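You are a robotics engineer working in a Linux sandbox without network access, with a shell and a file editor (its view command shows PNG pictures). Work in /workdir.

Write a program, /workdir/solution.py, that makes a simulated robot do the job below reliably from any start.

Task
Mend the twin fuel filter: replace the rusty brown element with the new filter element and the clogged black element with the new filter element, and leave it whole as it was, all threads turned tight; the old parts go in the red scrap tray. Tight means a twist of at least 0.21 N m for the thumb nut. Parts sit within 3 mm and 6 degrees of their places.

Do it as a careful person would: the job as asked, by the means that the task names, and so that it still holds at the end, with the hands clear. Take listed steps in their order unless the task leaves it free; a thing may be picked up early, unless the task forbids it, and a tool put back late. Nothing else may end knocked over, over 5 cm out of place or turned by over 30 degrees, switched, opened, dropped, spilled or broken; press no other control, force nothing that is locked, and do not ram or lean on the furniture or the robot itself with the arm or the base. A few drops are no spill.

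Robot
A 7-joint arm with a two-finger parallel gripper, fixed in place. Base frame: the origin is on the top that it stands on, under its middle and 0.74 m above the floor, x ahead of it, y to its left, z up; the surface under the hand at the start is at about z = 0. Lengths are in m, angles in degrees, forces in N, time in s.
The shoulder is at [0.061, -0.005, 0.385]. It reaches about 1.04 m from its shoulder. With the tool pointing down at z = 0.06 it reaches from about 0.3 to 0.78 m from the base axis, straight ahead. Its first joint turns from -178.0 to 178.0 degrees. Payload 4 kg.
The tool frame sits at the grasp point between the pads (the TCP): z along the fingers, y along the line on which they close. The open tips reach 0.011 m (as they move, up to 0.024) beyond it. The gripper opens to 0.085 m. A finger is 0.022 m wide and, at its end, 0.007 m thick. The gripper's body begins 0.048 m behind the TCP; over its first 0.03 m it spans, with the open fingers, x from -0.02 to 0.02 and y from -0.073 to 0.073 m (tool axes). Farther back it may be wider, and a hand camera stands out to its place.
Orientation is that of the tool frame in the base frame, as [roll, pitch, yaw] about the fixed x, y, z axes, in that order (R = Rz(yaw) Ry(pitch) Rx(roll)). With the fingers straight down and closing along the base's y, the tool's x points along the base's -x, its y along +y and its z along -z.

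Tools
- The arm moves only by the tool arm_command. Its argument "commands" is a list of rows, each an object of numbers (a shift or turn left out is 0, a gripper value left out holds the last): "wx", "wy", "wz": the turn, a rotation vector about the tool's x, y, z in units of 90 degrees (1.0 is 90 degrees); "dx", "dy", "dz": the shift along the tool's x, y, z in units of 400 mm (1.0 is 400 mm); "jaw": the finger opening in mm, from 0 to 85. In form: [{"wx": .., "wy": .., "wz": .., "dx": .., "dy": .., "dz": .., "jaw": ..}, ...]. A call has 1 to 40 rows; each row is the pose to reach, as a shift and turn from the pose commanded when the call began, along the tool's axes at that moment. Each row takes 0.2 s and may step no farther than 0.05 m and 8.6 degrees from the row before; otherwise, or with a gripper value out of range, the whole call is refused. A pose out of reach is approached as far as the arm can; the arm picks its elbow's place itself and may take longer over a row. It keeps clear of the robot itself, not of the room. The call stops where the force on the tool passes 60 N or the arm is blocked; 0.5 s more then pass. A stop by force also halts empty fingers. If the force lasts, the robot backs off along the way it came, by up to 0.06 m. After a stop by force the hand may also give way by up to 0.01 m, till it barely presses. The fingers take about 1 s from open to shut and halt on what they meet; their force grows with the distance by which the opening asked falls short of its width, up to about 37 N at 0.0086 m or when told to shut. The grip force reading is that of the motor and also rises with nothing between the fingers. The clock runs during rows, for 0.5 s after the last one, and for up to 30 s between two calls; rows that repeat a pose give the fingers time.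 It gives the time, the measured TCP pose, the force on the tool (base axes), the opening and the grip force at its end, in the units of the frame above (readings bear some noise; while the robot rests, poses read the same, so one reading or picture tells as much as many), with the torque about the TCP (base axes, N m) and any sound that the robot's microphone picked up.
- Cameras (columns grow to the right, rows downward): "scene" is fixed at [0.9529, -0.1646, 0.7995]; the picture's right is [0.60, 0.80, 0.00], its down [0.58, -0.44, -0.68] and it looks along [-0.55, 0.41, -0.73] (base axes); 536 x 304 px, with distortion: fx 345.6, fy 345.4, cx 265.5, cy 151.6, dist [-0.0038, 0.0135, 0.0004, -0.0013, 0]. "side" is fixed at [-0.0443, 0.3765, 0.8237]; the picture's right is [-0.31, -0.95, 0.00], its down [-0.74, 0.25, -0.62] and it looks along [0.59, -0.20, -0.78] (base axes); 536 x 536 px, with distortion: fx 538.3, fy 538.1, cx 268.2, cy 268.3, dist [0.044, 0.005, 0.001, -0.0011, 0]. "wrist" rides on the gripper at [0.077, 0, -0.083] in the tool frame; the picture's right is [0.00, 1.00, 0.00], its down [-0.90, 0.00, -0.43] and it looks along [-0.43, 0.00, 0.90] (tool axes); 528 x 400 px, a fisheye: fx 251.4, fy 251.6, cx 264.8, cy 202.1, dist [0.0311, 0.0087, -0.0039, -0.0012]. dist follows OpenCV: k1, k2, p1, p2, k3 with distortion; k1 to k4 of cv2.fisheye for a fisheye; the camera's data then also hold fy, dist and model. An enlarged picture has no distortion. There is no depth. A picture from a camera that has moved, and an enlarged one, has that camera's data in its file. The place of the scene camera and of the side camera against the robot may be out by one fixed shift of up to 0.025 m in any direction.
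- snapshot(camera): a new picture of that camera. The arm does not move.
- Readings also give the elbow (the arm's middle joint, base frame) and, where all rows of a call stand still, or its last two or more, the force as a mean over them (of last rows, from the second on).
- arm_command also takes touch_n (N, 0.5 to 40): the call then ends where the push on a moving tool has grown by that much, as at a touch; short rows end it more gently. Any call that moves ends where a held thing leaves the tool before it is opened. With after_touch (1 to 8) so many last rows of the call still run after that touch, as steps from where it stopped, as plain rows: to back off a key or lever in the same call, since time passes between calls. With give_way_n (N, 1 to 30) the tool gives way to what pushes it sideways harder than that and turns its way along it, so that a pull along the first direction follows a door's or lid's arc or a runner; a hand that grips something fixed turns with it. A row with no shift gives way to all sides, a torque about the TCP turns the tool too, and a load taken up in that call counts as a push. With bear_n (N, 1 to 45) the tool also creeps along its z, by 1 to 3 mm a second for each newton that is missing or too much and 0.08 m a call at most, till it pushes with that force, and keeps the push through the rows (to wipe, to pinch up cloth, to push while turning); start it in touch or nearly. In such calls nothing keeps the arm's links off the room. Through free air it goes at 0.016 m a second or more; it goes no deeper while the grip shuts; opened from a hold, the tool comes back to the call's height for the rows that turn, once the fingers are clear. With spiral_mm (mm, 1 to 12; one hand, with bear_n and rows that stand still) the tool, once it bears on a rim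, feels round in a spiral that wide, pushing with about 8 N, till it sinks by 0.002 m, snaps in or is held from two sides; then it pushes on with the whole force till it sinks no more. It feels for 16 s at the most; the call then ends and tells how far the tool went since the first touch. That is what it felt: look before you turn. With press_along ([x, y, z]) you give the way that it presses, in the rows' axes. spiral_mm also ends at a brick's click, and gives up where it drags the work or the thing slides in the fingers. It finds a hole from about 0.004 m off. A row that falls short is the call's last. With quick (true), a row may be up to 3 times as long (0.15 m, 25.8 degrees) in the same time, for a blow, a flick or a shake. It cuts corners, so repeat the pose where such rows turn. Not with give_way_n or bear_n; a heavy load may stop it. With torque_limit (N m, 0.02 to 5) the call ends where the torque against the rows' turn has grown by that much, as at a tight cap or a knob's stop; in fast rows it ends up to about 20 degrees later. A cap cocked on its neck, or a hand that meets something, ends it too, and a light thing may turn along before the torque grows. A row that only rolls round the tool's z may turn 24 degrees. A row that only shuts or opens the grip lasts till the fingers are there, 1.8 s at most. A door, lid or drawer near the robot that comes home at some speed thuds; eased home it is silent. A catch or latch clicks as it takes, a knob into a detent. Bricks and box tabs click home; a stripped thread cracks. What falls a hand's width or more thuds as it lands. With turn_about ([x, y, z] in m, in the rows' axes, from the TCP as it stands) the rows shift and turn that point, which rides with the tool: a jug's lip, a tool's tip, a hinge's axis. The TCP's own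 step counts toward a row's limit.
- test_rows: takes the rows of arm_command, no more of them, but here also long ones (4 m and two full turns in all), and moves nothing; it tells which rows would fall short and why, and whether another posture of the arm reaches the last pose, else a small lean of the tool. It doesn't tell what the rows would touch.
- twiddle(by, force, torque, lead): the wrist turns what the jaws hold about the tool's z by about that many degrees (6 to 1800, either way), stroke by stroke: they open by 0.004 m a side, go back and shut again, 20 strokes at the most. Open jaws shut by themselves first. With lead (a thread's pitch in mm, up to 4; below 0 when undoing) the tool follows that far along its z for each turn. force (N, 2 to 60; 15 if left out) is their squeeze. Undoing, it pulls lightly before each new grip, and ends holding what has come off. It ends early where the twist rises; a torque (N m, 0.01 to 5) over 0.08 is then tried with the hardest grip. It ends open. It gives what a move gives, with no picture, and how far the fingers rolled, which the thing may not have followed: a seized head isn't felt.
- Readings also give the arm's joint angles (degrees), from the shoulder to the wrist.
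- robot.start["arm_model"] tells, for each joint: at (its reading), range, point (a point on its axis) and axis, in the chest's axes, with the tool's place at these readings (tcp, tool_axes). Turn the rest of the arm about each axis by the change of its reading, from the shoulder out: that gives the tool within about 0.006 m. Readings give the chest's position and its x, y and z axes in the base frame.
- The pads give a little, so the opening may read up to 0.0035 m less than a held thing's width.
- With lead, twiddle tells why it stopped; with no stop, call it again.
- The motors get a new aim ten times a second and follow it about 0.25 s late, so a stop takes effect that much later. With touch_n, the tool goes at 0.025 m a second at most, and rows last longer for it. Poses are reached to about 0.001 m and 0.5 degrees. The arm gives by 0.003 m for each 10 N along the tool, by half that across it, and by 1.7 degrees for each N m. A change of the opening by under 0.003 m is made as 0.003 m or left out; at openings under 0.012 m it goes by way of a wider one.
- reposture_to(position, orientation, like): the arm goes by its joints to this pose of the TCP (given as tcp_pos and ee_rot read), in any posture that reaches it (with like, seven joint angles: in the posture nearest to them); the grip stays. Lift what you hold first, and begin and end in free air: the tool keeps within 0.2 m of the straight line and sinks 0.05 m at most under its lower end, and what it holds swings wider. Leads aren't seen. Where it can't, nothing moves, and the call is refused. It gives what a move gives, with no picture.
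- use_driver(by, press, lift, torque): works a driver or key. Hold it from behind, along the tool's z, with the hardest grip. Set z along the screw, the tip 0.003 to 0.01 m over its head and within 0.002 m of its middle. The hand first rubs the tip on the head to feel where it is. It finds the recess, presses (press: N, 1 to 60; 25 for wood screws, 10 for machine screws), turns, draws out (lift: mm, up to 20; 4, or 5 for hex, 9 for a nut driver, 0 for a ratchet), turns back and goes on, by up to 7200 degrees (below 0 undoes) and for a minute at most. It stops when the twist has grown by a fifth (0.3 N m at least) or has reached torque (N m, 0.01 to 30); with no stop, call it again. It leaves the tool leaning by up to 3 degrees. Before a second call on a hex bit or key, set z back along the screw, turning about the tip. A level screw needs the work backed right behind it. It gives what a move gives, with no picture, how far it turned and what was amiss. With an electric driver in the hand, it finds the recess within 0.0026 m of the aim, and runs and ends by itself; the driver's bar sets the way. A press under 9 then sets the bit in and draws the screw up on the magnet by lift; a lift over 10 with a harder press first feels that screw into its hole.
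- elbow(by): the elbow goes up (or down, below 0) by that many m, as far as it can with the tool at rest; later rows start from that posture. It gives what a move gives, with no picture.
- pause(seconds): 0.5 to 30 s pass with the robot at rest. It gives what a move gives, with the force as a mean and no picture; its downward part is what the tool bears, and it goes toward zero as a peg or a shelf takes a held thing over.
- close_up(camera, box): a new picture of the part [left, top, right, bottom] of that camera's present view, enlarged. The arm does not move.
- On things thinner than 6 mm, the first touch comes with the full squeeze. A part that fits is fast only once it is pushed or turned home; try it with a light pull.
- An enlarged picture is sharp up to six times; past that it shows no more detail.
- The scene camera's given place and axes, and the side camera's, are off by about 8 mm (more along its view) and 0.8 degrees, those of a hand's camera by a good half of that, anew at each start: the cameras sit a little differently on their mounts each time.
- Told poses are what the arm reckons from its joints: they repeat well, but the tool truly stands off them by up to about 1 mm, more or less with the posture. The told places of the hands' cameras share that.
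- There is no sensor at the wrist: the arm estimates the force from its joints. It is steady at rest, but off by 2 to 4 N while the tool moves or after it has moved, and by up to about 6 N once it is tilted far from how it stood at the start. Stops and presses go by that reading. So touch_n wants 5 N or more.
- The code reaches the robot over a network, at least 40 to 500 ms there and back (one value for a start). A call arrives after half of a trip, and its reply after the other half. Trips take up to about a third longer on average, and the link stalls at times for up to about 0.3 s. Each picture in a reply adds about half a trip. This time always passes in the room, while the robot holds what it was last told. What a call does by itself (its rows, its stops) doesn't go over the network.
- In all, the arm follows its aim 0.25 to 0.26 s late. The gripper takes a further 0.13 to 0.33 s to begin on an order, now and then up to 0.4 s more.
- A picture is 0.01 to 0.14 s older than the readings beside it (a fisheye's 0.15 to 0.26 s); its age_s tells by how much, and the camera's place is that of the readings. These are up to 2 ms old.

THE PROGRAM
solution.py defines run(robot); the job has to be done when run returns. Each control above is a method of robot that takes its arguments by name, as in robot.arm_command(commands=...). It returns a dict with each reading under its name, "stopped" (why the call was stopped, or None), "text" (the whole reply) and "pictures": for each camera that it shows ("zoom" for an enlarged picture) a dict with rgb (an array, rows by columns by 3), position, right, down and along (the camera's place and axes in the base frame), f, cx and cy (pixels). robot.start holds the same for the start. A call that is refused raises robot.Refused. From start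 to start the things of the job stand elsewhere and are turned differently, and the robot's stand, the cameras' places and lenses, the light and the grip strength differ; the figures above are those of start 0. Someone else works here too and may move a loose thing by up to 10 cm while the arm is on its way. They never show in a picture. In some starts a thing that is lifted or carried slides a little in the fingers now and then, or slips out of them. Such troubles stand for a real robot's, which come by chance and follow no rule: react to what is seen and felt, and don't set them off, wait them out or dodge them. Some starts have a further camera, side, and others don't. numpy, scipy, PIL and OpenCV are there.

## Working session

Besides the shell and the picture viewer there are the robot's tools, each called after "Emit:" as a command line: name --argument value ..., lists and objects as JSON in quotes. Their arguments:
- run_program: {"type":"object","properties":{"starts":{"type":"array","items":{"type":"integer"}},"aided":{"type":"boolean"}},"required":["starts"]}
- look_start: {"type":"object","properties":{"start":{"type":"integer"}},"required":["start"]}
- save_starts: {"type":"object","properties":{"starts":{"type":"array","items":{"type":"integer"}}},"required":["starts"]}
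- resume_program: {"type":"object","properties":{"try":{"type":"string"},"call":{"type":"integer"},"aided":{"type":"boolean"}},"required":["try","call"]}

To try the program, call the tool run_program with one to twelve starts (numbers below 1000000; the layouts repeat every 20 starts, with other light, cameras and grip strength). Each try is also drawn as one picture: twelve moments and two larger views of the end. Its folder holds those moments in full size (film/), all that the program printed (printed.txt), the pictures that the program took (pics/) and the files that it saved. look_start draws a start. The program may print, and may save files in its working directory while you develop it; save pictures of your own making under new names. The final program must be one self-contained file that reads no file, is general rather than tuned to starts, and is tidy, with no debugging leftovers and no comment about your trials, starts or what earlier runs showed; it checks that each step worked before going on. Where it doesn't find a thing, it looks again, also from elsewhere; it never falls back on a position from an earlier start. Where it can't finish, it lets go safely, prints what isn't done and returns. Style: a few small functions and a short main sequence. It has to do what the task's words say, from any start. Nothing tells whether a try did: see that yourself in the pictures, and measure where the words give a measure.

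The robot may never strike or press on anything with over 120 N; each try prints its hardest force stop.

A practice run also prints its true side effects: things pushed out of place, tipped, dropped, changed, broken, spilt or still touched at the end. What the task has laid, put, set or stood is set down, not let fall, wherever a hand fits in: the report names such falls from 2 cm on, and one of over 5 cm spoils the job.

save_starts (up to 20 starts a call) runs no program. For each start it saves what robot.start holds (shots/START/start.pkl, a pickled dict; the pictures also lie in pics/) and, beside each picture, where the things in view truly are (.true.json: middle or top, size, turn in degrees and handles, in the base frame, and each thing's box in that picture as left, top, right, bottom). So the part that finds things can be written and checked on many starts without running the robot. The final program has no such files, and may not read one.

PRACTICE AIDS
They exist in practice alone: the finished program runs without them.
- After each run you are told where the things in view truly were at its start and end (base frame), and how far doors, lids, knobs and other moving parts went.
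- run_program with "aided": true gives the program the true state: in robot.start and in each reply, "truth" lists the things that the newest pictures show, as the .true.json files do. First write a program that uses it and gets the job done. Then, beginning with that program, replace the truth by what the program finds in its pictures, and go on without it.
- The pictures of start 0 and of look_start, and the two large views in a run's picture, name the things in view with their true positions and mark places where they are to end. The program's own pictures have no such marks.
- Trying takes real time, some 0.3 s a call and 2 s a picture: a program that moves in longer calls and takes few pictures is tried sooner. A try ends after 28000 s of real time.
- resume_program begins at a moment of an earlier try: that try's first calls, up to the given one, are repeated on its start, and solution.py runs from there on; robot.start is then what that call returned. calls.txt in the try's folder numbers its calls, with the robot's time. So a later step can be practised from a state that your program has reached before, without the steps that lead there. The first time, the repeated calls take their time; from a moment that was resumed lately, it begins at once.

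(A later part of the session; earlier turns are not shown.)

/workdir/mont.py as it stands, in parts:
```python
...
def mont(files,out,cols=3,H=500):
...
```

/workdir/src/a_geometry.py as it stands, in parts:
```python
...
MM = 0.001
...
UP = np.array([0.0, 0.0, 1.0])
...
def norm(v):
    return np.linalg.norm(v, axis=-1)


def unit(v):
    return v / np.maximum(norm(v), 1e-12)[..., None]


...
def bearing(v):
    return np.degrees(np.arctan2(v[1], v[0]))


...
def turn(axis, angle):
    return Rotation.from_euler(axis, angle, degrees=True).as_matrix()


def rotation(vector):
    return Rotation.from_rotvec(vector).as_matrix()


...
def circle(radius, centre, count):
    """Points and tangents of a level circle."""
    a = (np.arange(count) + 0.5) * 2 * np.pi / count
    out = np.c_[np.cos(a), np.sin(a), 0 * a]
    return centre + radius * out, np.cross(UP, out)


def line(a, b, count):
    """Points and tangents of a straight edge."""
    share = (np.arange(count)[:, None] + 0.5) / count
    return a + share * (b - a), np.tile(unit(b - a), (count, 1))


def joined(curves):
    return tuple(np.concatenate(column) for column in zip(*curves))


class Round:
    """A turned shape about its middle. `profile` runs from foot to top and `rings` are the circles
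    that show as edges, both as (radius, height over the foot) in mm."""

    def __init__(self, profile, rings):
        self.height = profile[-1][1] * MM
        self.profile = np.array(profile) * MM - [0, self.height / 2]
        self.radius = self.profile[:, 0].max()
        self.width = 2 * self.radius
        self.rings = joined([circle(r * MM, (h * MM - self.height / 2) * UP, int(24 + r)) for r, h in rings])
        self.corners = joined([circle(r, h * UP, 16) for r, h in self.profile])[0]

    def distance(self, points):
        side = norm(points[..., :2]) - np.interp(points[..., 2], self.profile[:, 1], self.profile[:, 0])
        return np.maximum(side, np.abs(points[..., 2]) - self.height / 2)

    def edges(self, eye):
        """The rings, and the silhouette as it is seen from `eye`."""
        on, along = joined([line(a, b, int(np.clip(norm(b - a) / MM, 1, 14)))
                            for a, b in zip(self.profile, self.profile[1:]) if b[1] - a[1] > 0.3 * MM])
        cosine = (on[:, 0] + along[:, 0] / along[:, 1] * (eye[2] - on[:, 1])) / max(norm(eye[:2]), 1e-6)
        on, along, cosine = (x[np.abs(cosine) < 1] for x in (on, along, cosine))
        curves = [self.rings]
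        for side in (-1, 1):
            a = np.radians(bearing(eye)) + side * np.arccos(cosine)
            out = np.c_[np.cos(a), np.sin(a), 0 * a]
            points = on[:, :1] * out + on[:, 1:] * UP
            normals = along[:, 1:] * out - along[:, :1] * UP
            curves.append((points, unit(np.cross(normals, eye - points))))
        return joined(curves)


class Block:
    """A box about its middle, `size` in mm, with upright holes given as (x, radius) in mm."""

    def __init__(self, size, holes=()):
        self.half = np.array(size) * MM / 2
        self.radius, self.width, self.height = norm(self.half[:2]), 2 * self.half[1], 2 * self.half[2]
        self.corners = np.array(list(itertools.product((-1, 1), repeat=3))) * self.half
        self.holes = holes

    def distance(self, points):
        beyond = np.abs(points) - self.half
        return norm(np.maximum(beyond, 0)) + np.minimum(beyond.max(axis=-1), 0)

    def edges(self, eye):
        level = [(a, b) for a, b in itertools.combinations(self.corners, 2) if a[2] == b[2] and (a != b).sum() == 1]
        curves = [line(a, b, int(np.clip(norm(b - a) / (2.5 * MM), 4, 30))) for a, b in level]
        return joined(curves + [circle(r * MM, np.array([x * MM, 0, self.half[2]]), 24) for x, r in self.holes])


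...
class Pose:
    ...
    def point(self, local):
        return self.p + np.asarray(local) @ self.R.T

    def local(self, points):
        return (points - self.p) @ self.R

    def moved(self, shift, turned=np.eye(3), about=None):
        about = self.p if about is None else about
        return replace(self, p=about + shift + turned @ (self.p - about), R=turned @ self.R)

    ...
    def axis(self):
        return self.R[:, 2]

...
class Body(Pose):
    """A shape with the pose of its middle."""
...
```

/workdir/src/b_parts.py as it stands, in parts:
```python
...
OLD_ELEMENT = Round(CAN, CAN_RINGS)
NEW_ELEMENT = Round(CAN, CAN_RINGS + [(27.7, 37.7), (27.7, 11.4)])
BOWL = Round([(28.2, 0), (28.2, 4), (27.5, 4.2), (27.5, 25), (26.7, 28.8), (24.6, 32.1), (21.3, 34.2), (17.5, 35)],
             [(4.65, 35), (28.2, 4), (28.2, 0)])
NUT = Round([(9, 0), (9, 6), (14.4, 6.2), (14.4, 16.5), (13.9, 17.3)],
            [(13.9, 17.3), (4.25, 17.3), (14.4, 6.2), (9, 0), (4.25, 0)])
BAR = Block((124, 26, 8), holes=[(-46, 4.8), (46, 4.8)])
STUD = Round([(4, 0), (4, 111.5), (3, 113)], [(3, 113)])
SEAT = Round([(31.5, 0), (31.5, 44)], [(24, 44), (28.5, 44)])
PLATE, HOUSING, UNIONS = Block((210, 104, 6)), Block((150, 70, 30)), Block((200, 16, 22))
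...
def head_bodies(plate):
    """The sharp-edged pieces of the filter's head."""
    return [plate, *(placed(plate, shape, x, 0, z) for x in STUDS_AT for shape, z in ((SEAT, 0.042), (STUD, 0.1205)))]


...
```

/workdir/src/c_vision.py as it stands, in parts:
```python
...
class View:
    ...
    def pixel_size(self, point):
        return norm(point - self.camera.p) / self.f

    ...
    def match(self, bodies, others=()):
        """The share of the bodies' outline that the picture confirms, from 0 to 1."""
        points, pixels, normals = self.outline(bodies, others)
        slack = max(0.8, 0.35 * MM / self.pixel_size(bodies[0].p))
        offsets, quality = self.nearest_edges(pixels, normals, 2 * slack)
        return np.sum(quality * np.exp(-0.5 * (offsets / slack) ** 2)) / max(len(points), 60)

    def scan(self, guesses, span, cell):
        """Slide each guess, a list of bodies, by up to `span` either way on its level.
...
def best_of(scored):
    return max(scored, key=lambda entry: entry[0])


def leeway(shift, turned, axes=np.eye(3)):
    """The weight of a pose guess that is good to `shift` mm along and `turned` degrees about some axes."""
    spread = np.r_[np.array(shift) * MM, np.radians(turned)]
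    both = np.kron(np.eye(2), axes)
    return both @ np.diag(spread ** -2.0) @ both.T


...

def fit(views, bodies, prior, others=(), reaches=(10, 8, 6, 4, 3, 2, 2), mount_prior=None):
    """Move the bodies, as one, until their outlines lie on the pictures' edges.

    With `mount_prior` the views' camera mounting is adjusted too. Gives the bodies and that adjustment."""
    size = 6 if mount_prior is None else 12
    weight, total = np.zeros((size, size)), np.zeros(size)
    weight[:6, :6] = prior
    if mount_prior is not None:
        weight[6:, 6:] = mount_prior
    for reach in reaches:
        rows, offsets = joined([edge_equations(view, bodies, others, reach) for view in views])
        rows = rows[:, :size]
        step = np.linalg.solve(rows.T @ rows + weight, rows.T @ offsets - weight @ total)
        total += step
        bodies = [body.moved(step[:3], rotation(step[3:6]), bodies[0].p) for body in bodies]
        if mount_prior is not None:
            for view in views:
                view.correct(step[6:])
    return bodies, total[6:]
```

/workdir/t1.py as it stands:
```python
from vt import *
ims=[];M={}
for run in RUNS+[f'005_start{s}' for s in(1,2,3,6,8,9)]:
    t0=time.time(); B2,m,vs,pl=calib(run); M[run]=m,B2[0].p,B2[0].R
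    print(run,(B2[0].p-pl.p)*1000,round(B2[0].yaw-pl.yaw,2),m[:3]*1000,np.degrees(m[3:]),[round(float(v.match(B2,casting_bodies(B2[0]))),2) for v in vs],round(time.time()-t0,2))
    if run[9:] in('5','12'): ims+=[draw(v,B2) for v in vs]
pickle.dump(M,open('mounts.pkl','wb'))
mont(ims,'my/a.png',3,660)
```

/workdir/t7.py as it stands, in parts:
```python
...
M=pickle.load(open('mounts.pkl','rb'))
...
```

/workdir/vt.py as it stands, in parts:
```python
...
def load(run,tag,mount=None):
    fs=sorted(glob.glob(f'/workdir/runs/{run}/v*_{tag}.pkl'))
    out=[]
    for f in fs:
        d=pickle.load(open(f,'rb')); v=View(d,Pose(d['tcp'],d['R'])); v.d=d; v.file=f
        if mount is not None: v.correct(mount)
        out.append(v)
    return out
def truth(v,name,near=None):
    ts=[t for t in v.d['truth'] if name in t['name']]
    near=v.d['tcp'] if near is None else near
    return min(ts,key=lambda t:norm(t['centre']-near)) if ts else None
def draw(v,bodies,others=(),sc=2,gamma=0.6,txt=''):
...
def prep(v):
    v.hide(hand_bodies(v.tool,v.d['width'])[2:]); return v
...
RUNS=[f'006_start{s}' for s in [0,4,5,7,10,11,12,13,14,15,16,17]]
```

View /workdir/my/a.png

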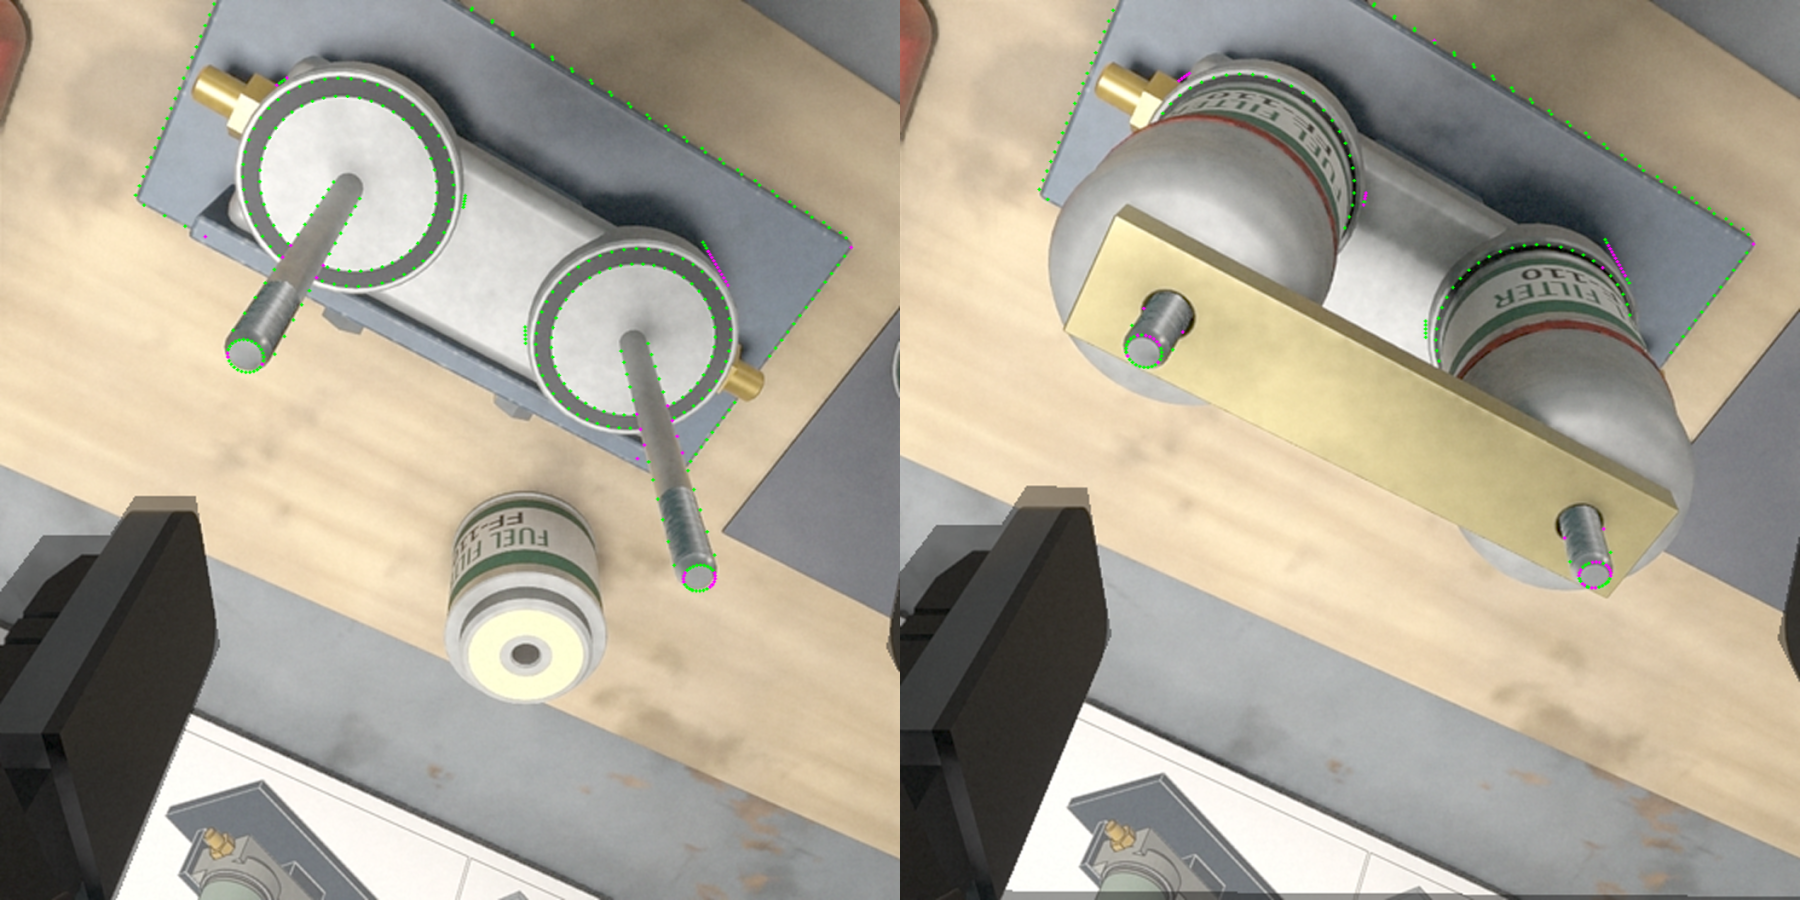

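```bash
cd /workdir && python - <<'EOF'
s=open('/workdir/src/a_geometry.py').read()
a=s.index("class Round"); b=s.index("class Block")
s=s[:a]+'''class Round:
    """A turned shape about its middle. `profile` runs from foot to top and `rings` are the circles
    that show as edges, both as (radius, height over the foot) in mm."""

    def __init__(self, profile, rings):
        self.height = profile[-1][1] * MM
        self.profile = np.array(profile) * MM - [0, self.height / 2]
        self.radius = self.profile[:, 0].max()
        self.width = 2 * self.radius
        self.rings = joined([circle(r * MM, (h * MM - self.height / 2) * UP, int(24 + r)) for r, h in rings])
        self.bends = [circle(r, h * UP, int(24 + r / MM)) for r, h in self.profile]
        self.corners = joined(self.bends)[0][::3]
        self.walls = joined([line(a, b, int(min(norm(b - a) / MM, 14)))
                             for a, b in zip(self.profile, self.profile[1:]) if b[1] - a[1] > MM])

    def distance(self, points):
        side = norm(points[..., :2]) - np.interp(points[..., 2], self.profile[:, 1], self.profile[:, 0])
        return np.maximum(side, np.abs(points[..., 2]) - self.height / 2)

    def edges(self, eye):
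        """The rings, and the silhouette along walls and round bends as it is seen from `eye`."""
        curves, (on, along) = [self.rings], self.walls
        cosine = (on[:, 0] + along[:, 0] / along[:, 1] * (eye[2] - on[:, 1])) / max(norm(eye[:2]), 1e-6)
        on, along, cosine = (x[np.abs(cosine) < 1] for x in (on, along, cosine))
        for side in (-1, 1):
            a = np.radians(bearing(eye)) + side * np.arccos(cosine)
            out = np.c_[np.cos(a), np.sin(a), 0 * a]
            curves.append((on[:, :1] * out + on[:, 1:] * UP, along[:, :1] * out + along[:, 1:] * UP))
        slopes = np.diff(self.profile, axis=0)
        for (points, tangents), below, above in zip(self.bends[1:], slopes, slopes[1:]):
            sight = np.c_[points[:, 2] - eye[2], ((eye - points) * np.cross(tangents, UP)).sum(axis=1)]
            grazed = (sight @ below) * (sight @ above) < 0
            curves.append((points[grazed], tangents[grazed]))
        return joined(curves)


'''+s[b:]
s=s.replace("return np.linalg.norm(v, axis=-1)","return np.sqrt(np.einsum(\"...i,...i\", v, v))")
open('/workdir/src/a_geometry.py','w').write(s)
s=open('/workdir/src/b_parts.py').read()
s=s.replace("Round([(4, 0), (4, 111.5), (3, 113)], [(3, 113)])","Round([(4, 0), (4, 88), (4, 111.5), (2.8, 113)], [(2.8, 113)])")
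s=s.replace("Round([(31.5, 0), (31.5, 44)], [(24, 44), (28.5, 44)])","Round([(31.2, 0), (31.2, 14)], [(24.15, 14), (28.75, 14)])").replace("(SEAT, 0.042)","(SEAT, 0.057)")
open('/workdir/src/b_parts.py','w').write(s)
EOF
python t1.py | cut -c1-120 | head -4; cat > t10.py <<'EOF'
from t7 import *
ims=[]
def best_fit(v,guesses,prior,others=()):
    return best_of((v.match(B,others),B[0]) for B in (fit([v],[g],prior,others)[0] for g in guesses))
for name,S,dz,tags in [('new',NEW_ELEMENT,0.038,['over_new?']),('rusty',OLD_ELEMENT,0.038,['held_rusty']),('clogged',OLD_ELEMENT,0.038,['held_clogged']),('bowl',BOWL,0.0075,['held_bowl?','over_bowl?']),('nut',NUT,0.0185,['held_nut?','over_nut?']),('bar',BAR,0.02,['held_bar','over_bar'])]:
  E=[]
  for run in RUNS:
    for tag in tags:
      for v in load(run,tag,M[run][0]):
        prep(v); t=truth(v,name); T=v.tool; t0=time.time()
        g=Body(T.point([0,0,dz]),T.R@turn('x',180),S); pr=leeway([4,1,4],[1,15,1],T.R)
        G=[g.moved(T.R@[0,0,z*MM],rotation(T.R[:,1]*np.radians(a)),T.point([0,0,0.017])) for z in(0,5,10) for a in(0,-12,12)]
        s0,b0=best_fit(v,G[:1],pr); sc,b=best_fit(v,G,pr)
        held=t is not None and norm(t['centre']-g.p)<0.02
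        if held: E.append(np.r_[(b.p-t['centre'])@T.R*1000,T.local(b.p)[1]*1000,b.tilt-t['tilt'],sc])
        if not held or t['tilt']>2 or sc-s0>0.05 or abs(b.tilt-t['tilt'])>1.5 or norm(T.local(b.p)-[0,0,dz])>0.004 and name!='bar': print('  ',run,tag,held,round(s0,2),round(sc,2),T.local(b.p)*1000,round(b.tilt,1),t and (T.local(t['centre'])*1000,t['tilt']),round(time.time()-t0,2))
  print(name,len(E),np.mean(E,0),np.std(E,0),np.min(E,0)[-1])
EOF
python t10.py
```

```text
006_start0 [-0.11  0.59 -0.  ] -0.24 [ 0.97 -1.53 -1.7 ] [-0.3   0.1   0.06] [0.52, 0.49, 0.54] 1.97
006_start4 [-0.36  0.27  0.  ] -1.2 [-1.79  7.4   1.7 ] [-0.01 -0.08  0.89] [0.51, 0.52, 0.56] 1.78
006_start5 [-0.31  0.31  0.  ] 0.49 [ 1.23 -0.57  2.91] [-0.21  0.53 -0.07] [0.49, 0.46, 0.52] 1.84
006_start7 [-0.98  0.18 -0.  ] 0.31 [ 3.5   1.71 -5.67] [-0.33  0.36  0.19] [0.48, 0.46, 0.52] 1.68
   006_start7 over_new? False 0.18 0.27 [-4.35 -0.7  47.49] 13.4 (array([ 0.4 ,  0.14, 16.6 ]), 0) 0.1
   006_start7 over_new? False 0.19 0.28 [-4.44 -0.24 47.27] 12.8 (array([-0.04,  0.81, 16.4 ]), 0) 0.1
   006_start16 over_new? True 0.33 0.39 [-4.37 -0.21 37.12] 12.5 (array([-0.12,  0.28, 36.5 ]), 1) 0.11
new 22 [-0.83 -0.04  0.53  0.13  0.93  0.7 ] [0.9  0.38 0.24 0.33 2.3  0.07] 0.3913378641642093
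   006_start7 held_rusty False 0.14 0.17 [ 3.58 -0.32 42.94] 11.6 (array([ 89.72, 308.6 , -18.54]), 5) 0.11
rusty 11 [-0.43  0.39  0.33  0.44  0.18  0.62] [0.66 0.58 0.62 0.33 0.28 0.09] 0.35313042191567545
   006_start7 held_clogged False 0.12 0.13 [ 3.67 -0.27 37.63] 11.0 (array([ 63.87, 214.22, -20.76]), 5) 0.09
clogged 11 [-0.88  0.36  0.27  0.49  0.26  0.63] [0.65 0.36 0.28 0.25 0.31 0.03] 0.5760865243688382
   006_start4 held_bowl? True 0.39 0.6 [1.58 0.65 7.33] 17.5 (array([1.39, 0.29, 7.4 ]), 19) 0.07
   006_start7 held_bowl? False 0.16 0.18 [-3.05  0.08  8.52] 12.0 (array([  0.16,  -0.04, -17.3 ]), 15) 0.07
   006_start7 held_bowl? False 0.37 0.37 [ 2.04 -0.06  3.91] 2.8 (array([ -7.19, -14.9 ,  61.79]), 5) 0.07
   006_start10 held_bowl? False 0.09 0.13 [ 2.27 -0.11  7.6 ] 16.6 (array([  25.82, -160.38, -103.67]), 0) 0.07
bowl 43 [-0.26  0.06 -0.27  0.22  0.43  0.73] [0.58 0.47 0.3  0.27 0.39 0.03] 0.6031756053691804
   006_start0 held_nut? True 0.78 0.78 [-0.35  0.21 18.03] 1.7 (array([-0.96, -0.23, 18.4 ]), 0) 0.05
   006_start0 over_nut? True 0.68 0.68 [ 1.24  0.34 18.53] 1.7 (array([ 0.81, -0.31, 18.4 ]), 0) 0.05
   006_start4 held_nut? False 0.01 0.08 [ 0.22  0.18 28.74] 10.6 (array([ 153.89, -133.1 ,   58.31]), 0) 0.05
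   006_start4 over_nut? True 0.38 0.68 [-0.44  0.42 22.94] 1.5 (array([-0.71,  0.28, 23.2 ]), 0) 0.06
   006_start4 over_nut? True 0.71 0.72 [ 0.06  0.76 18.62] 1.8 (array([-0.19,  0.25, 18.3 ]), 0) 0.06
   006_start5 over_nut? True 0.63 0.63 [-0.19 -0.02 19.23] 1.6 (array([-0.99,  0.07, 19.1 ]), 0) 0.05
   006_start7 held_nut? True 0.75 0.77 [-0.01 -0.14 18.46] 2.2 (array([ 0.23,  0.77, 19.2 ]), 0) 0.05
   006_start10 held_nut? True 0.28 0.77 [ 0.91 -0.01 27.41] 1.3 (array([ 0.24, -0.31, 26.8 ]), 0) 0.06
   006_start11 held_nut? True 0.76 0.76 [ 0.24 -0.27 17.66] 1.7 (array([ 0.14, -0.66, 18.2 ]), 0) 0.05
   006_start12 held_nut? True 0.78 0.78 [-0.44 -0.04 19.39] 1.7 (array([-0.2 ,  0.43, 19.7 ]), 0) 0.05
   006_start13 held_nut? True 0.79 0.79 [ 0.5   0.37 18.22] 2.1 (array([ 0.  , -0.99, 18.9 ]), 0) 0.06
   006_start15 over_nut? True 0.66 0.66 [ 0.02  0.71 18.52] 2.1 (array([-0.34,  0.27, 18.1 ]), 0) 0.06
   006_start16 held_nut? True 0.78 0.78 [ 1.04 -0.48 18.57] 1.6 (array([ 2.3 ,  0.98, 19.1 ]), 0) 0.06
   006_start16 held_nut? True 0.81 0.81 [ 0.17 -0.28 17.8 ] 1.7 (array([ 2.09,  0.54, 18.2 ]), 0) 0.06
   006_start17 held_nut? True 0.75 0.75 [-0.3  -0.32 18.68] 1.6 (array([-0.28, -0.46, 18.5 ]), 0) 0.05
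   006_start17 over_nut? True 0.68 0.68 [ 0.33 -0.23 19.49] 1.7 (array([-0.05, -0.5 , 18.8 ]), 0) 0.1
   006_start17 over_nut? True 0.66 0.66 [ 0.01 -0.37 19.21] 1.8 (array([-0.21, -1.01, 18.4 ]), 0) 0.06
nut 44 [0.18 0.07 0.08 0.03 1.35 0.73] [0.58 0.64 0.41 0.28 0.45 0.05] 0.6300222787074853
   006_start0 held_bar True 0.57 0.85 [ 0.11  0.64 15.23] 0.3 (array([ 0.63,  0.22, 14.6 ]), 0) 0.07
   006_start4 held_bar True 0.57 0.57 [-0.5   0.61 17.23] 2.7 (array([-0.38,  0.55, 14.7 ]), 1) 0.07
   006_start4 over_bar True 0.46 0.65 [-1.57  0.22 26.81] 1.3 (array([-0.76,  0.28, 25.  ]), 0) 0.08
   006_start5 held_bar True 0.54 0.83 [-0.23  0.41 15.18] 0.2 (array([ 0.4 ,  0.68, 14.6 ]), 1) 0.08
   006_start7 held_bar False 0.08 0.08 [ 0.71 -0.15 20.32] 3.0 (array([-181.19, -249.45, -125.02]), 0) 0.07
   006_start12 held_bar True 0.5 0.5 [-0.1   0.33 17.53] 3.3 (array([-0.53,  0.5 , 15.1 ]), 0) 0.08
   006_start12 over_bar True 0.68 0.68 [-1.4  -0.05 23.45] 1.6 (array([ 0.4 ,  0.56, 21.3 ]), 0) 0.08
   006_start13 held_bar True 0.6 0.6 [ 0.33  0.18 16.61] 1.6 (array([ 0.49, -0.99, 14.8 ]), 0) 0.07
   006_start15 held_bar True 0.53 0.83 [-0.21  0.37 15.05] 0.1 (array([-0.53, -0.5 , 14.6 ]), 0) 0.07
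   006_start16 held_bar True 0.53 0.89 [-0.5  -0.25 15.48] 0.2 (array([ 1.48,  0.1 , 14.8 ]), 0) 0.08
   006_start17 held_bar True 0.58 0.84 [-0.38 -0.17 15.42] 0.3 (array([ 0.49,  0.43, 15.  ]), 0) 0.07
bar 22 [-0.68  0.05  1.1   0.16  0.68  0.72] [0.66 0.49 0.72 0.23 0.84 0.11] 0.49573369834650527
```

```bash
cd /workdir && cat >> src/c_vision.py <<'EOF'


def recognise(view, guesses, span, prior, others=()):
    """The best match of a single body within `span` of any of the guesses, as (match, body)."""
    cell = max(guesses[0].shape.width / 80, 0.5 * MM, view.pixel_size(guesses[0].p))
    found = sorted(view.scan([[guess] for guess in guesses], span, cell), key=lambda entry: -entry[0])
    fitted = [fit([view], bodies, prior, others)[0] for _, bodies in found[:5]]
    return best_of((view.match(bodies, others), bodies[0]) for bodies in fitted)
EOF
sed -i 's/reaches=(10, 8, 6, 4, 3, 2, 2)/reaches=(6, 6, 5, 4, 3, 2, 2)/' src/c_vision.py
cat > t10.py <<'EOF'
from t7 import *
ims=[]
for name,S,dz,tags in [('new',NEW_ELEMENT,0.038,['over_new?']),('rusty',OLD_ELEMENT,0.038,['held_rusty']),('clogged',OLD_ELEMENT,0.038,['held_clogged']),('bowl',BOWL,0.0075,['held_bowl?','over_bowl?']),('nut',NUT,0.0185,['held_nut?','over_nut?']),('bar',BAR,0.018,['held_bar','over_bar'])]:
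  E=[]
  for run in RUNS:
    for tag in tags:
      for v in load(run,tag,M[run][0]):
        prep(v); t=truth(v,name); T=v.tool; t0=time.time()
        g=Body(T.point([0,0,dz]),T.R@turn('x',180),S); pr=leeway([4,1,4],[.5,8,1],T.R)
        G=[g.moved(T.R@[0,0,z*MM],rotation(T.R[:,1]*np.radians(a))) for z in(0,-4,4,8) for a in range(-24,25,6)]
        sc,b=recognise(v,G,0.012,pr)
        held=t is not None and norm(t['centre']-g.p)<0.02
        if held and t['tilt']<1: E.append(np.r_[(b.p-t['centre'])@T.R*1000,T.local(b.p)[1]*1000,np.degrees(b.axis@T.R)[:2],sc])
        if not held or t['tilt']>2 or sc<0.55 or abs(b.tilt-t['tilt'])>2.5 or norm(b.p-t['centre'])>0.002: print('  ',run,tag,held,round(sc,2),T.local(b.p)*1000,round(b.tilt,1),t and (T.local(t['centre'])*1000,t['tilt']),round(time.time()-t0,2))
  print(name,len(E),np.mean(E,0),np.std(E,0),np.min(E,0)[-1])
EOF
python t10.py
```

```text
   006_start7 over_new? False 0.3 [-4.31 -1.72 33.92] 10.7 (array([ 0.4 ,  0.14, 16.6 ]), 0) 0.19
   006_start7 over_new? False 0.33 [-4.25 -0.61 34.76] 11.7 (array([-0.04,  0.81, 16.4 ]), 0) 0.18
   006_start16 over_new? True 0.72 [-1.11 -0.34 37.83] 0.4 (array([ 1.29,  0.23, 37.69]), 0) 0.18
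new 21 [-0.66 -0.02  0.52  0.14 -0.26  0.05  0.72] [0.52 0.38 0.24 0.34 0.15 0.13 0.02] 0.6759744910910936
   006_start7 held_rusty False 0.19 [15.97  0.09 47.16] 25.6 (array([ 89.72, 308.6 , -18.54]), 5) 0.16
   006_start10 held_rusty True 0.36 [-0.17 -0.01 33.02] 0.4 (array([-0.28,  0.49, 38.6 ]), 0) 0.17
   006_start16 held_rusty True 0.68 [-0.58 -0.18 38.68] 0.6 (array([ 0.46, -1.4 , 37.4 ]), 1) 0.2
rusty 8 [-0.36  0.17 -0.38  0.48 -0.22 -0.1   0.61] [0.66 0.51 2.01 0.3  0.2  0.17 0.1 ] 0.3587598688302157
   006_start7 held_clogged False 0.22 [-1.59 16.04 33.68] 5.8 (array([ 63.87, 214.22, -20.76]), 5) 0.16
clogged 9 [-0.82  0.38  0.25  0.52  0.24 -0.17  0.63] [0.69 0.29 0.3  0.25 0.19 0.1  0.03] 0.5767971468574697
   006_start4 held_bowl? True 0.62 [2.34 0.93 7.1 ] 22.3 (array([1.39, 0.29, 7.4 ]), 19) 0.15
   006_start7 held_bowl? False 0.24 [-7.87  0.39  2.55] 24.7 (array([  0.16,  -0.04, -17.3 ]), 15) 0.15
   006_start7 held_bowl? False 0.31 [ 0.96 -6.62  3.02] 27.1 (array([ -7.19, -14.9 ,  61.79]), 5) 0.15
   006_start10 held_bowl? False 0.19 [ -8.98 -13.5   11.2 ] 24.9 (array([  25.82, -160.38, -103.67]), 0) 0.16
   006_start12 held_bowl? True 0.56 [-1.61  0.06 10.09] 4.6 (array([0.32, 0.8 , 9.2 ]), 0) 0.18
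   006_start16 held_bowl? True 0.76 [-0.84  0.12  7.42] 0.5 (array([1.26, 0.45, 7.6 ]), 0) 0.13
   006_start16 over_bowl? True 0.68 [-1.61  0.07  8.31] 0.5 (array([0.52, 0.07, 8.4 ]), 0) 0.13
   006_start17 held_bowl? True 0.61 [ 2.91 -0.11  6.7 ] 22.5 (array([-0.52,  0.33,  7.  ]), 0) 0.13
bowl 42 [-0.18  0.08 -0.23  0.24  0.56  0.04  0.72] [0.93 0.49 0.39 0.28 3.47 0.14 0.05] 0.5585871234858737
   006_start4 held_nut? False 0.12 [ 4.63 13.   27.22] 23.5 (array([ 153.89, -133.1 ,   58.31]), 0) 0.11
   006_start16 held_nut? True 0.79 [ 0.9  -0.5  18.74] 1.5 (array([ 2.3 ,  0.98, 19.1 ]), 0) 0.1
   006_start16 held_nut? True 0.81 [-0.04 -0.28 18.04] 1.4 (array([ 2.09,  0.54, 18.2 ]), 0) 0.1
nut 39 [ 0.1   0.14  0.13  0.06 -1.37  0.01  0.73] [0.61 0.61 0.5  0.29 0.32 0.02 0.05] 0.6327384721543666
   006_start4 over_bar True 0.5 [-1.88  0.97 22.67] 6.6 (array([-0.76,  0.28, 25.  ]), 0) 0.54
   006_start7 held_bar False 0.15 [-10.75  -8.88  15.27] 24.4 (array([-181.19, -249.45, -125.02]), 0) 0.52
   006_start12 over_bar True 0.67 [-1.64 -0.08 23.81] 1.8 (array([ 0.4 ,  0.56, 21.3 ]), 0) 0.57
   006_start16 held_bar True 0.89 [-0.44 -0.26 15.32] 0.2 (array([ 1.48,  0.1 , 14.8 ]), 0) 0.44
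   006_start16 over_bar True 0.66 [-2.48 -0.06 23.13] 0.7 (array([-0.28, -0.35, 22.3 ]), 1) 0.52
bar 18 [-0.63  0.08  0.52  0.17  0.71  0.01  0.76] [0.65 0.55 0.96 0.3  1.47 0.01 0.11] 0.5026887345568805
```

```bash
cd /workdir && python - <<'EOF'
s=open('/workdir/src/c_vision.py').read()
a=s.index("def recognise")
s=s[:a]+'''def recognise(view, guesses, span, prior, others=()):
    """The best match of a single body within `span` of any of the guesses, as (match, body)."""
    def fitted(start):
        bodies = fit([view], [start], prior, others)[0]
        return view.match(bodies, others), bodies[0]

    cell = max(guesses[0].shape.radius / 35, 0.5 * MM, view.pixel_size(guesses[0].p))
    found = sorted(view.scan([[guess] for guess in guesses], span, cell), key=lambda entry: -entry[0])
    body = best_of(fitted(start) for start in [guesses[0]] + [bodies[0] for _, bodies in found[:10]])[1]
    sight = unit(body.p - view.camera.p)
    return best_of(fitted(body.moved(depth * MM * sight, rotation(np.radians(pitch) * view.tool.R[:, 1])))
                   for depth in (0, -4, 4) for pitch in (0, -4, 4))
'''
s=s.replace("reaches=(6, 6, 5, 4, 3, 2, 2)","reaches=(8, 8, 6, 4, 3, 2, 2)")
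open('/workdir/src/c_vision.py','w').write(s)
EOF
sed -i 's/(14.4, 6.2), (9, 0)/(14.4, 6.6), (9, 0)/; s/(9, 6), (14.4, 6.2)/(9, 6.4), (14.4, 6.6)/' src/b_parts.py; python t10.py
```

```text
   006_start7 over_new? False 0.33 [-3.1  -1.21 29.65] 8.5 (array([ 0.4 ,  0.14, 16.6 ]), 0) 0.33
   006_start7 over_new? False 0.4 [-1.48 -0.33 27.15] 9.2 (array([-0.04,  0.81, 16.4 ]), 0) 0.33
   006_start16 over_new? True 0.72 [-1.04 -0.32 37.71] 0.4 (array([ 1.29,  0.23, 37.69]), 0) 0.33
new 21 [-0.66 -0.02  0.52  0.14 -0.25  0.06  0.72] [0.51 0.38 0.25 0.34 0.15 0.14 0.02] 0.6770502997472904
   006_start7 held_rusty False 0.19 [19.35  0.49 43.31] 17.9 (array([ 89.72, 308.6 , -18.54]), 5) 0.29
   006_start10 held_rusty True 0.36 [-0.43  0.02 34.25] 1.0 (array([-0.28,  0.49, 38.6 ]), 0) 0.31
   006_start16 held_rusty True 0.69 [-0.6  -0.19 38.69] 0.6 (array([ 0.46, -1.4 , 37.4 ]), 1) 0.32
rusty 8 [-0.41  0.18 -0.22  0.49 -0.26 -0.1   0.61] [0.66 0.51 1.62 0.3  0.31 0.23 0.1 ] 0.3566598064236614
   006_start7 held_clogged False 0.27 [-1.41 15.35 36.21] 11.3 (array([ 63.87, 214.22, -20.76]), 5) 0.28
clogged 9 [-0.84  0.39  0.25  0.54  0.27 -0.21  0.63] [0.7  0.29 0.31 0.26 0.24 0.13 0.03] 0.5806043398184926
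   006_start4 held_bowl? True 0.66 [1.82 0.89 7.26] 20.4 (array([1.39, 0.29, 7.4 ]), 19) 0.24
   006_start7 held_bowl? False 0.27 [-5.22  0.97 -0.84] 27.0 (array([  0.16,  -0.04, -17.3 ]), 15) 0.26
   006_start7 held_bowl? False 0.49 [-5.54  3.77 12.36] 12.4 (array([ -7.19, -14.9 ,  61.79]), 5) 0.23
   006_start10 held_bowl? False 0.27 [ -6.03 -11.68   6.96] 30.7 (array([  25.82, -160.38, -103.67]), 0) 0.24
   006_start16 held_bowl? True 0.77 [-0.85  0.1   7.43] 0.5 (array([1.26, 0.45, 7.6 ]), 0) 0.22
   006_start16 over_bowl? True 0.68 [-1.62 -0.14  8.3 ] 0.6 (array([0.52, 0.07, 8.4 ]), 0) 0.22
   006_start16 over_bowl? True 0.71 [-2.73  0.39  8.35] 0.2 (array([-0.71, -0.28,  8.1 ]), 0) 0.22
bowl 42 [-0.36  0.06 -0.18  0.22  0.07  0.1   0.74] [0.64 0.48 0.31 0.29 0.46 0.23 0.02] 0.6780036434032787
   006_start0 over_nut? True 0.72 [ 2.39  0.37 17.23] 2.7 (array([ 0.81, -0.31, 18.4 ]), 0) 0.19
   006_start4 held_nut? False 0.12 [ 1.76 12.96 30.41] 10.1 (array([ 153.89, -133.1 ,   58.31]), 0) 0.21
   006_start7 held_nut? True 0.75 [ 0.44 -0.13 18.  ] 2.5 (array([ 0.23,  0.77, 19.2 ]), 0) 0.2
   006_start15 held_nut? True 0.75 [ 2.85  0.09 17.83] 2.0 (array([ 1.33, -0.76, 19.2 ]), 0) 0.2
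   006_start16 held_nut? True 0.78 [ 1.86 -0.51 17.68] 2.3 (array([ 2.3 ,  0.98, 19.1 ]), 0) 0.19
   006_start16 over_nut? True 0.64 [-0.1  -0.45 17.74] 2.6 (array([-2.07,  0.72, 19.1 ]), 1) 0.2
nut 39 [ 0.71  0.14 -0.5   0.05 -1.85  0.01  0.7 ] [0.6  0.61 0.57 0.3  0.39 0.04 0.06] 0.5933558712866641
   006_start7 held_bar False 0.23 [-14.15 -12.26  13.78] 16.4 (array([-181.19, -249.45, -125.02]), 0) 0.23
   006_start13 over_bar True 0.63 [-1.26  0.08 25.07] 1.9 (array([ 0.64, -0.85, 22.1 ]), 0) 0.23
   006_start16 held_bar True 0.89 [-0.46 -0.25 15.36] 0.2 (array([ 1.48,  0.1 , 14.8 ]), 0) 0.23
   006_start16 over_bar True 0.66 [-2.39 -0.07 22.95] 0.6 (array([-0.28, -0.35, 22.3 ]), 1) 0.21
bar 18 [-0.61  0.06  0.67  0.15  0.34  0.01  0.77] [0.66 0.52 0.73 0.23 0.44 0.02 0.09] 0.6269867734870027
```

```bash
cd /workdir && sed -i 's/(14.4, 6.6), (9, 0)/(14.4, 5.7), (9, 0)/; s/(9, 6.4), (14.4, 6.6)/(9, 5.5), (14.4, 5.7)/' src/b_parts.py; cat >> t10.py <<'EOF'
mont(ims,'my/a.png',3,640)
EOF
sed -i "s/^        held=/        if (run[9:],tag) in [('10','held_rusty'),('13','over_bar'),('0','over_nut?'),('7','held_nut?')]: ims.append(draw(v,[b],gamma=0.45))\n        held=/" t10.py; python t10.py | grep nut
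```

```text
   006_start4 held_nut? False 0.13 [ 5.54 14.97 25.88] 20.9 (array([ 153.89, -133.1 ,   58.31]), 0) 0.19
   006_start10 over_nut? True 0.7 [-0.81 -0.17 19.52] 0.4 (array([ 1.03,  0.09, 18.2 ]), 0) 0.19
   006_start13 held_nut? True 0.76 [ 0.48  0.04 18.78] 0.7 (array([ 1.14, -1.63, 17.81]), 0) 0.18
   006_start15 over_nut? True 0.69 [-0.9   0.08 20.49] 0.2 (array([ 0.4 ,  0.66, 18.9 ]), 0) 0.19
   006_start16 held_nut? True 0.79 [ 0.2  -0.46 19.44] 0.9 (array([ 2.3 ,  0.98, 19.1 ]), 0) 0.17
   006_start16 held_nut? True 0.82 [-0.57 -0.26 18.55] 1.0 (array([ 2.09,  0.54, 18.2 ]), 0) 0.18
nut 39 [-0.69  0.13  0.94  0.05 -0.67  0.03  0.73] [0.59 0.61 0.39 0.27 0.33 0.07 0.06] 0.6240194896456305
```

View /workdir/my/a.png

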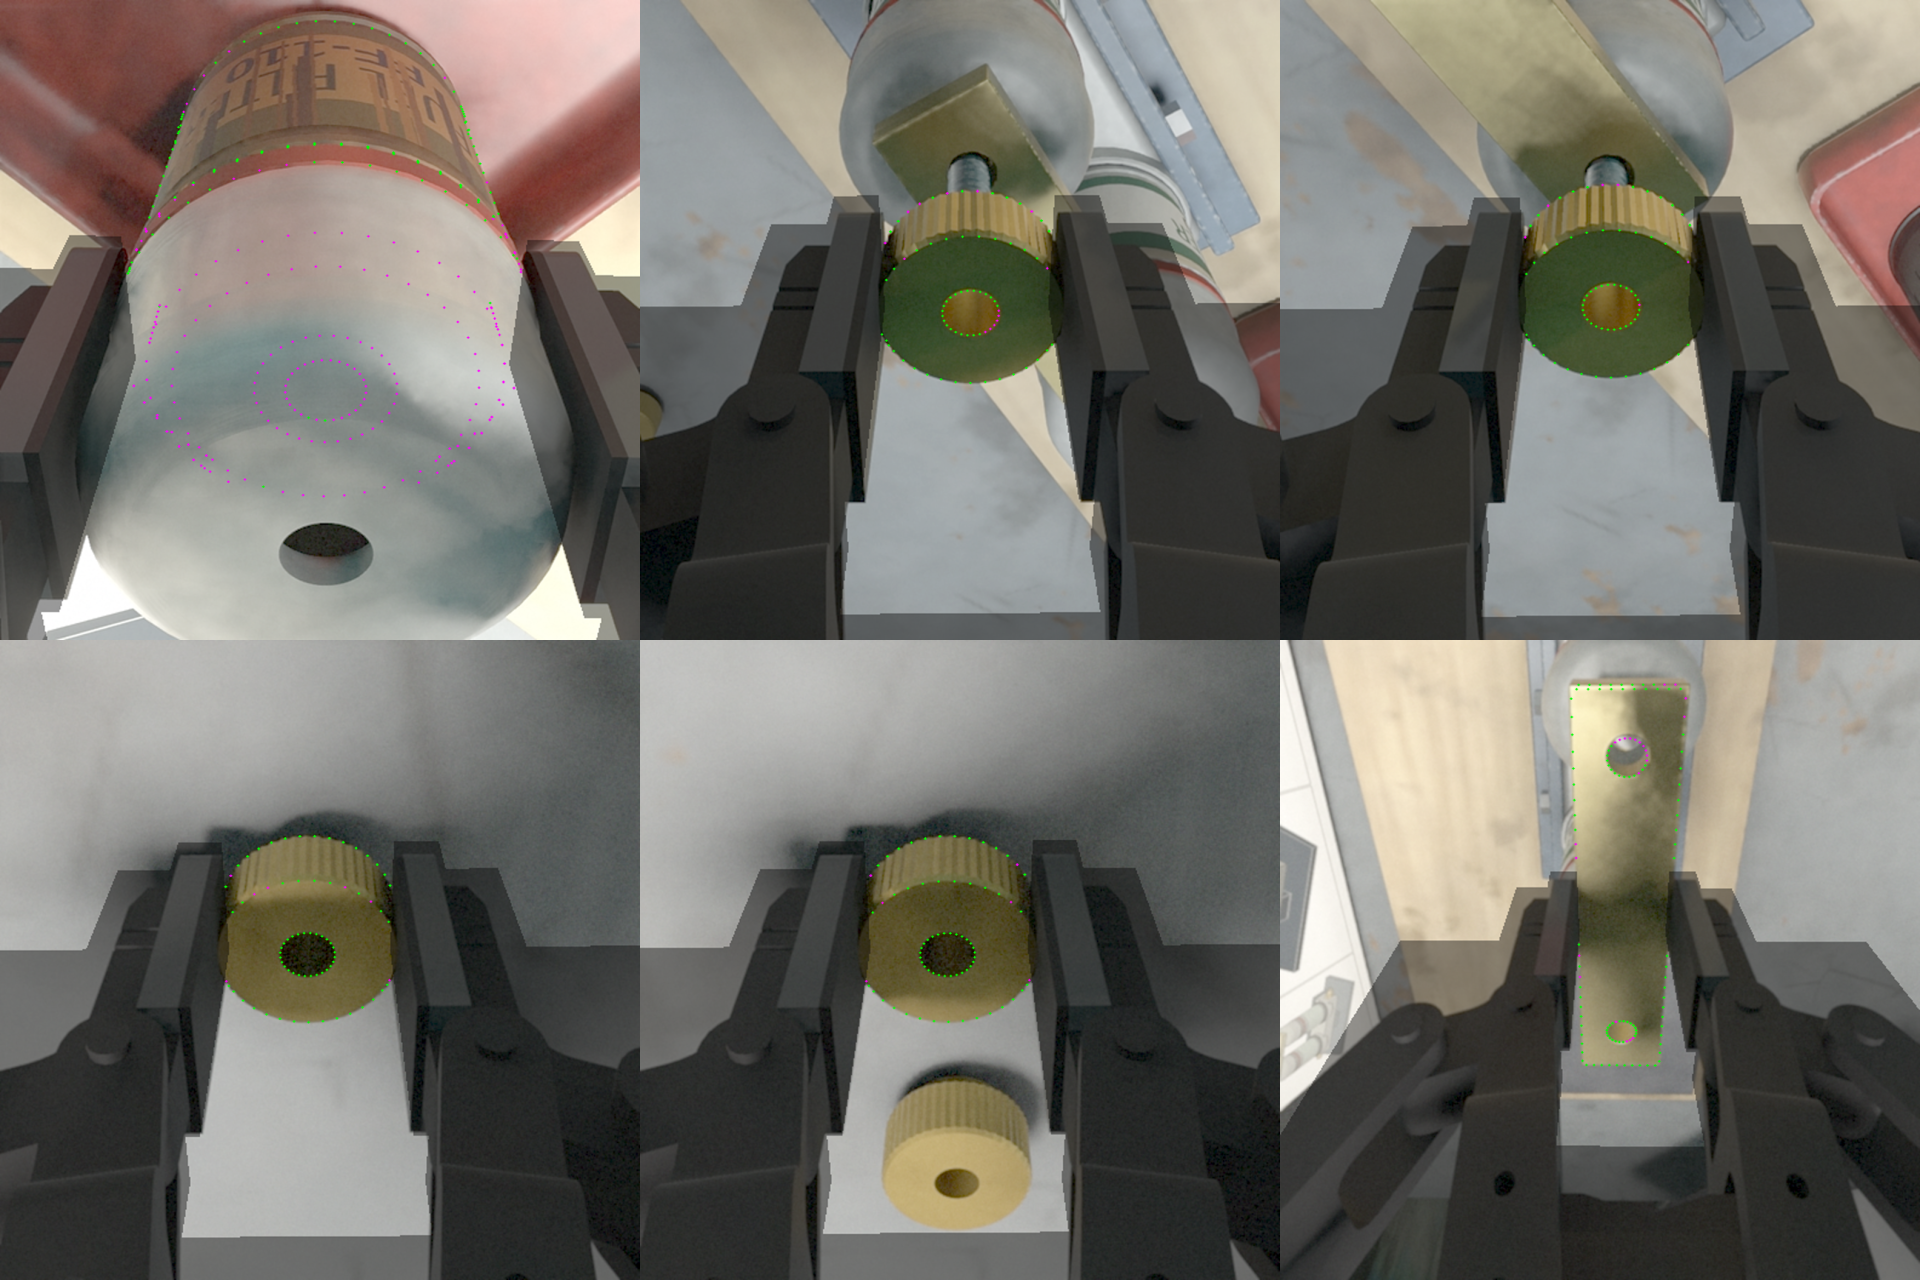

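```bash
cd /workdir && python - <<'EOF'
s=open('/workdir/src/b_parts.py').read()
a=s.index("NUT = "); b=s.index("BAR = ")
s=s[:a]+'''NUT = Round([(9, 0), (9, 5.9), (14.4, 6), (14.4, 16.2), (13.7, 17.3)],
            [(13.95, 16.9), (4.25, 17.3), (14.4, 6), (9, 0), (4.25, 0)])
'''+s[b:]
open('/workdir/src/b_parts.py','w').write(s)
s=open('/workdir/src/c_vision.py').read()
a=s.index("    sight = unit(body.p - view.camera.p)")
s=s[:a]+'''    nudges = itertools.product((0, -1, 1), (0, -4, 4), (0, -4, 4))
    return best_of(fitted(body.moved(view.camera.R @ [0, down, deep] * MM, rotation(np.radians(pitch) * view.tool.R[:, 1])))
                   for down, deep, pitch in nudges)
'''
open('/workdir/src/c_vision.py','w').write(s)
EOF
python t10.py | grep -v "start16\|start7"
```

```text
new 21 [-0.66 -0.02  0.52  0.14 -0.25  0.06  0.72] [0.53 0.39 0.25 0.34 0.16 0.15 0.02] 0.6767337929420447
   006_start10 held_rusty True 0.36 [-0.17  0.03 33.01] 0.6 (array([-0.28,  0.49, 38.6 ]), 0) 0.49
rusty 8 [-0.39  0.18 -0.37  0.49 -0.19 -0.1   0.61] [0.68 0.5  2.02 0.3  0.22 0.24 0.1 ] 0.35942171943260326
clogged 9 [-0.84  0.39  0.28  0.53  0.24 -0.2   0.63] [0.69 0.28 0.3  0.25 0.23 0.11 0.03] 0.5793383676082455
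   006_start4 held_bowl? True 0.69 [1.75 0.89 7.3 ] 20.2 (array([1.39, 0.29, 7.4 ]), 19) 0.38
   006_start10 held_bowl? False 0.28 [ -5.15 -11.96   3.84] 29.1 (array([  25.82, -160.38, -103.67]), 0) 0.36
bowl 42 [-0.34  0.07 -0.2   0.23  0.08  0.09  0.74] [0.65 0.47 0.32 0.29 0.45 0.21 0.02] 0.6802810980203097
   006_start4 held_nut? False 0.13 [ 2.14 13.05 31.03] 2.4 (array([ 153.89, -133.1 ,   58.31]), 0) 0.28
nut 39 [ 0.01  0.13 -0.03  0.05 -0.77  0.01  0.71] [0.66 0.61 0.52 0.29 1.26 0.04 0.05] 0.6130323801931942
   006_start13 over_bar True 0.63 [-1.11  0.08 24.68] 1.5 (array([ 0.64, -0.85, 22.1 ]), 0) 0.36
bar 18 [-0.6   0.07  0.65  0.15  0.33  0.01  0.77] [0.64 0.52 0.67 0.23 0.41 0.02 0.09] 0.6302380281413194
```

```bash
cd /workdir && cat > t11.py <<'EOF'
from t7 import *
ims=[]
for run in ['006_start13','006_start12']:
    v=prep(load(run,'over_bar',M[run][0])[0]); T=v.tool
    g=Body(T.point([0,0,0.0215]),T.R@turn('x',180),BAR)
    b=fit([v],[g],leeway([4,1,.1],[.1,.1,1],T.R))[0][0]; print(v.match([b]),T.local(b.p)*1000)
    b2=fit([v],[b],leeway([4,1,4],[.5,8,1],T.R),reaches=(2,2,2,2))[0][0]; print(v.match([b2]),T.local(b2.p)*1000)
    ims.append(draw(v,[b2],sc=4)[:1600,750:1350])
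    b2=fit([v],[b],leeway([4,1,4],[.5,8,1],T.R))[0][0]; print(v.match([b2]),T.local(b2.p)*1000)
    ims.append(draw(v,[b2],sc=4)[:1600,750:1350])
mont(ims,'my/a.png',4,1200)
EOF
python t11.py
```

```text
0.49131202213306047 [ 0.81 -0.05 21.54]
0.6213562118282914 [ 0.29  0.04 23.03]
0.624018681063442 [ 0.23  0.04 23.14]
0.6833489459122278 [-0.6   0.24 21.5 ]
0.6883463919138771 [-0.73  0.22 21.84]
0.6774848762846046 [-1.39 -0.04 23.4 ]
```

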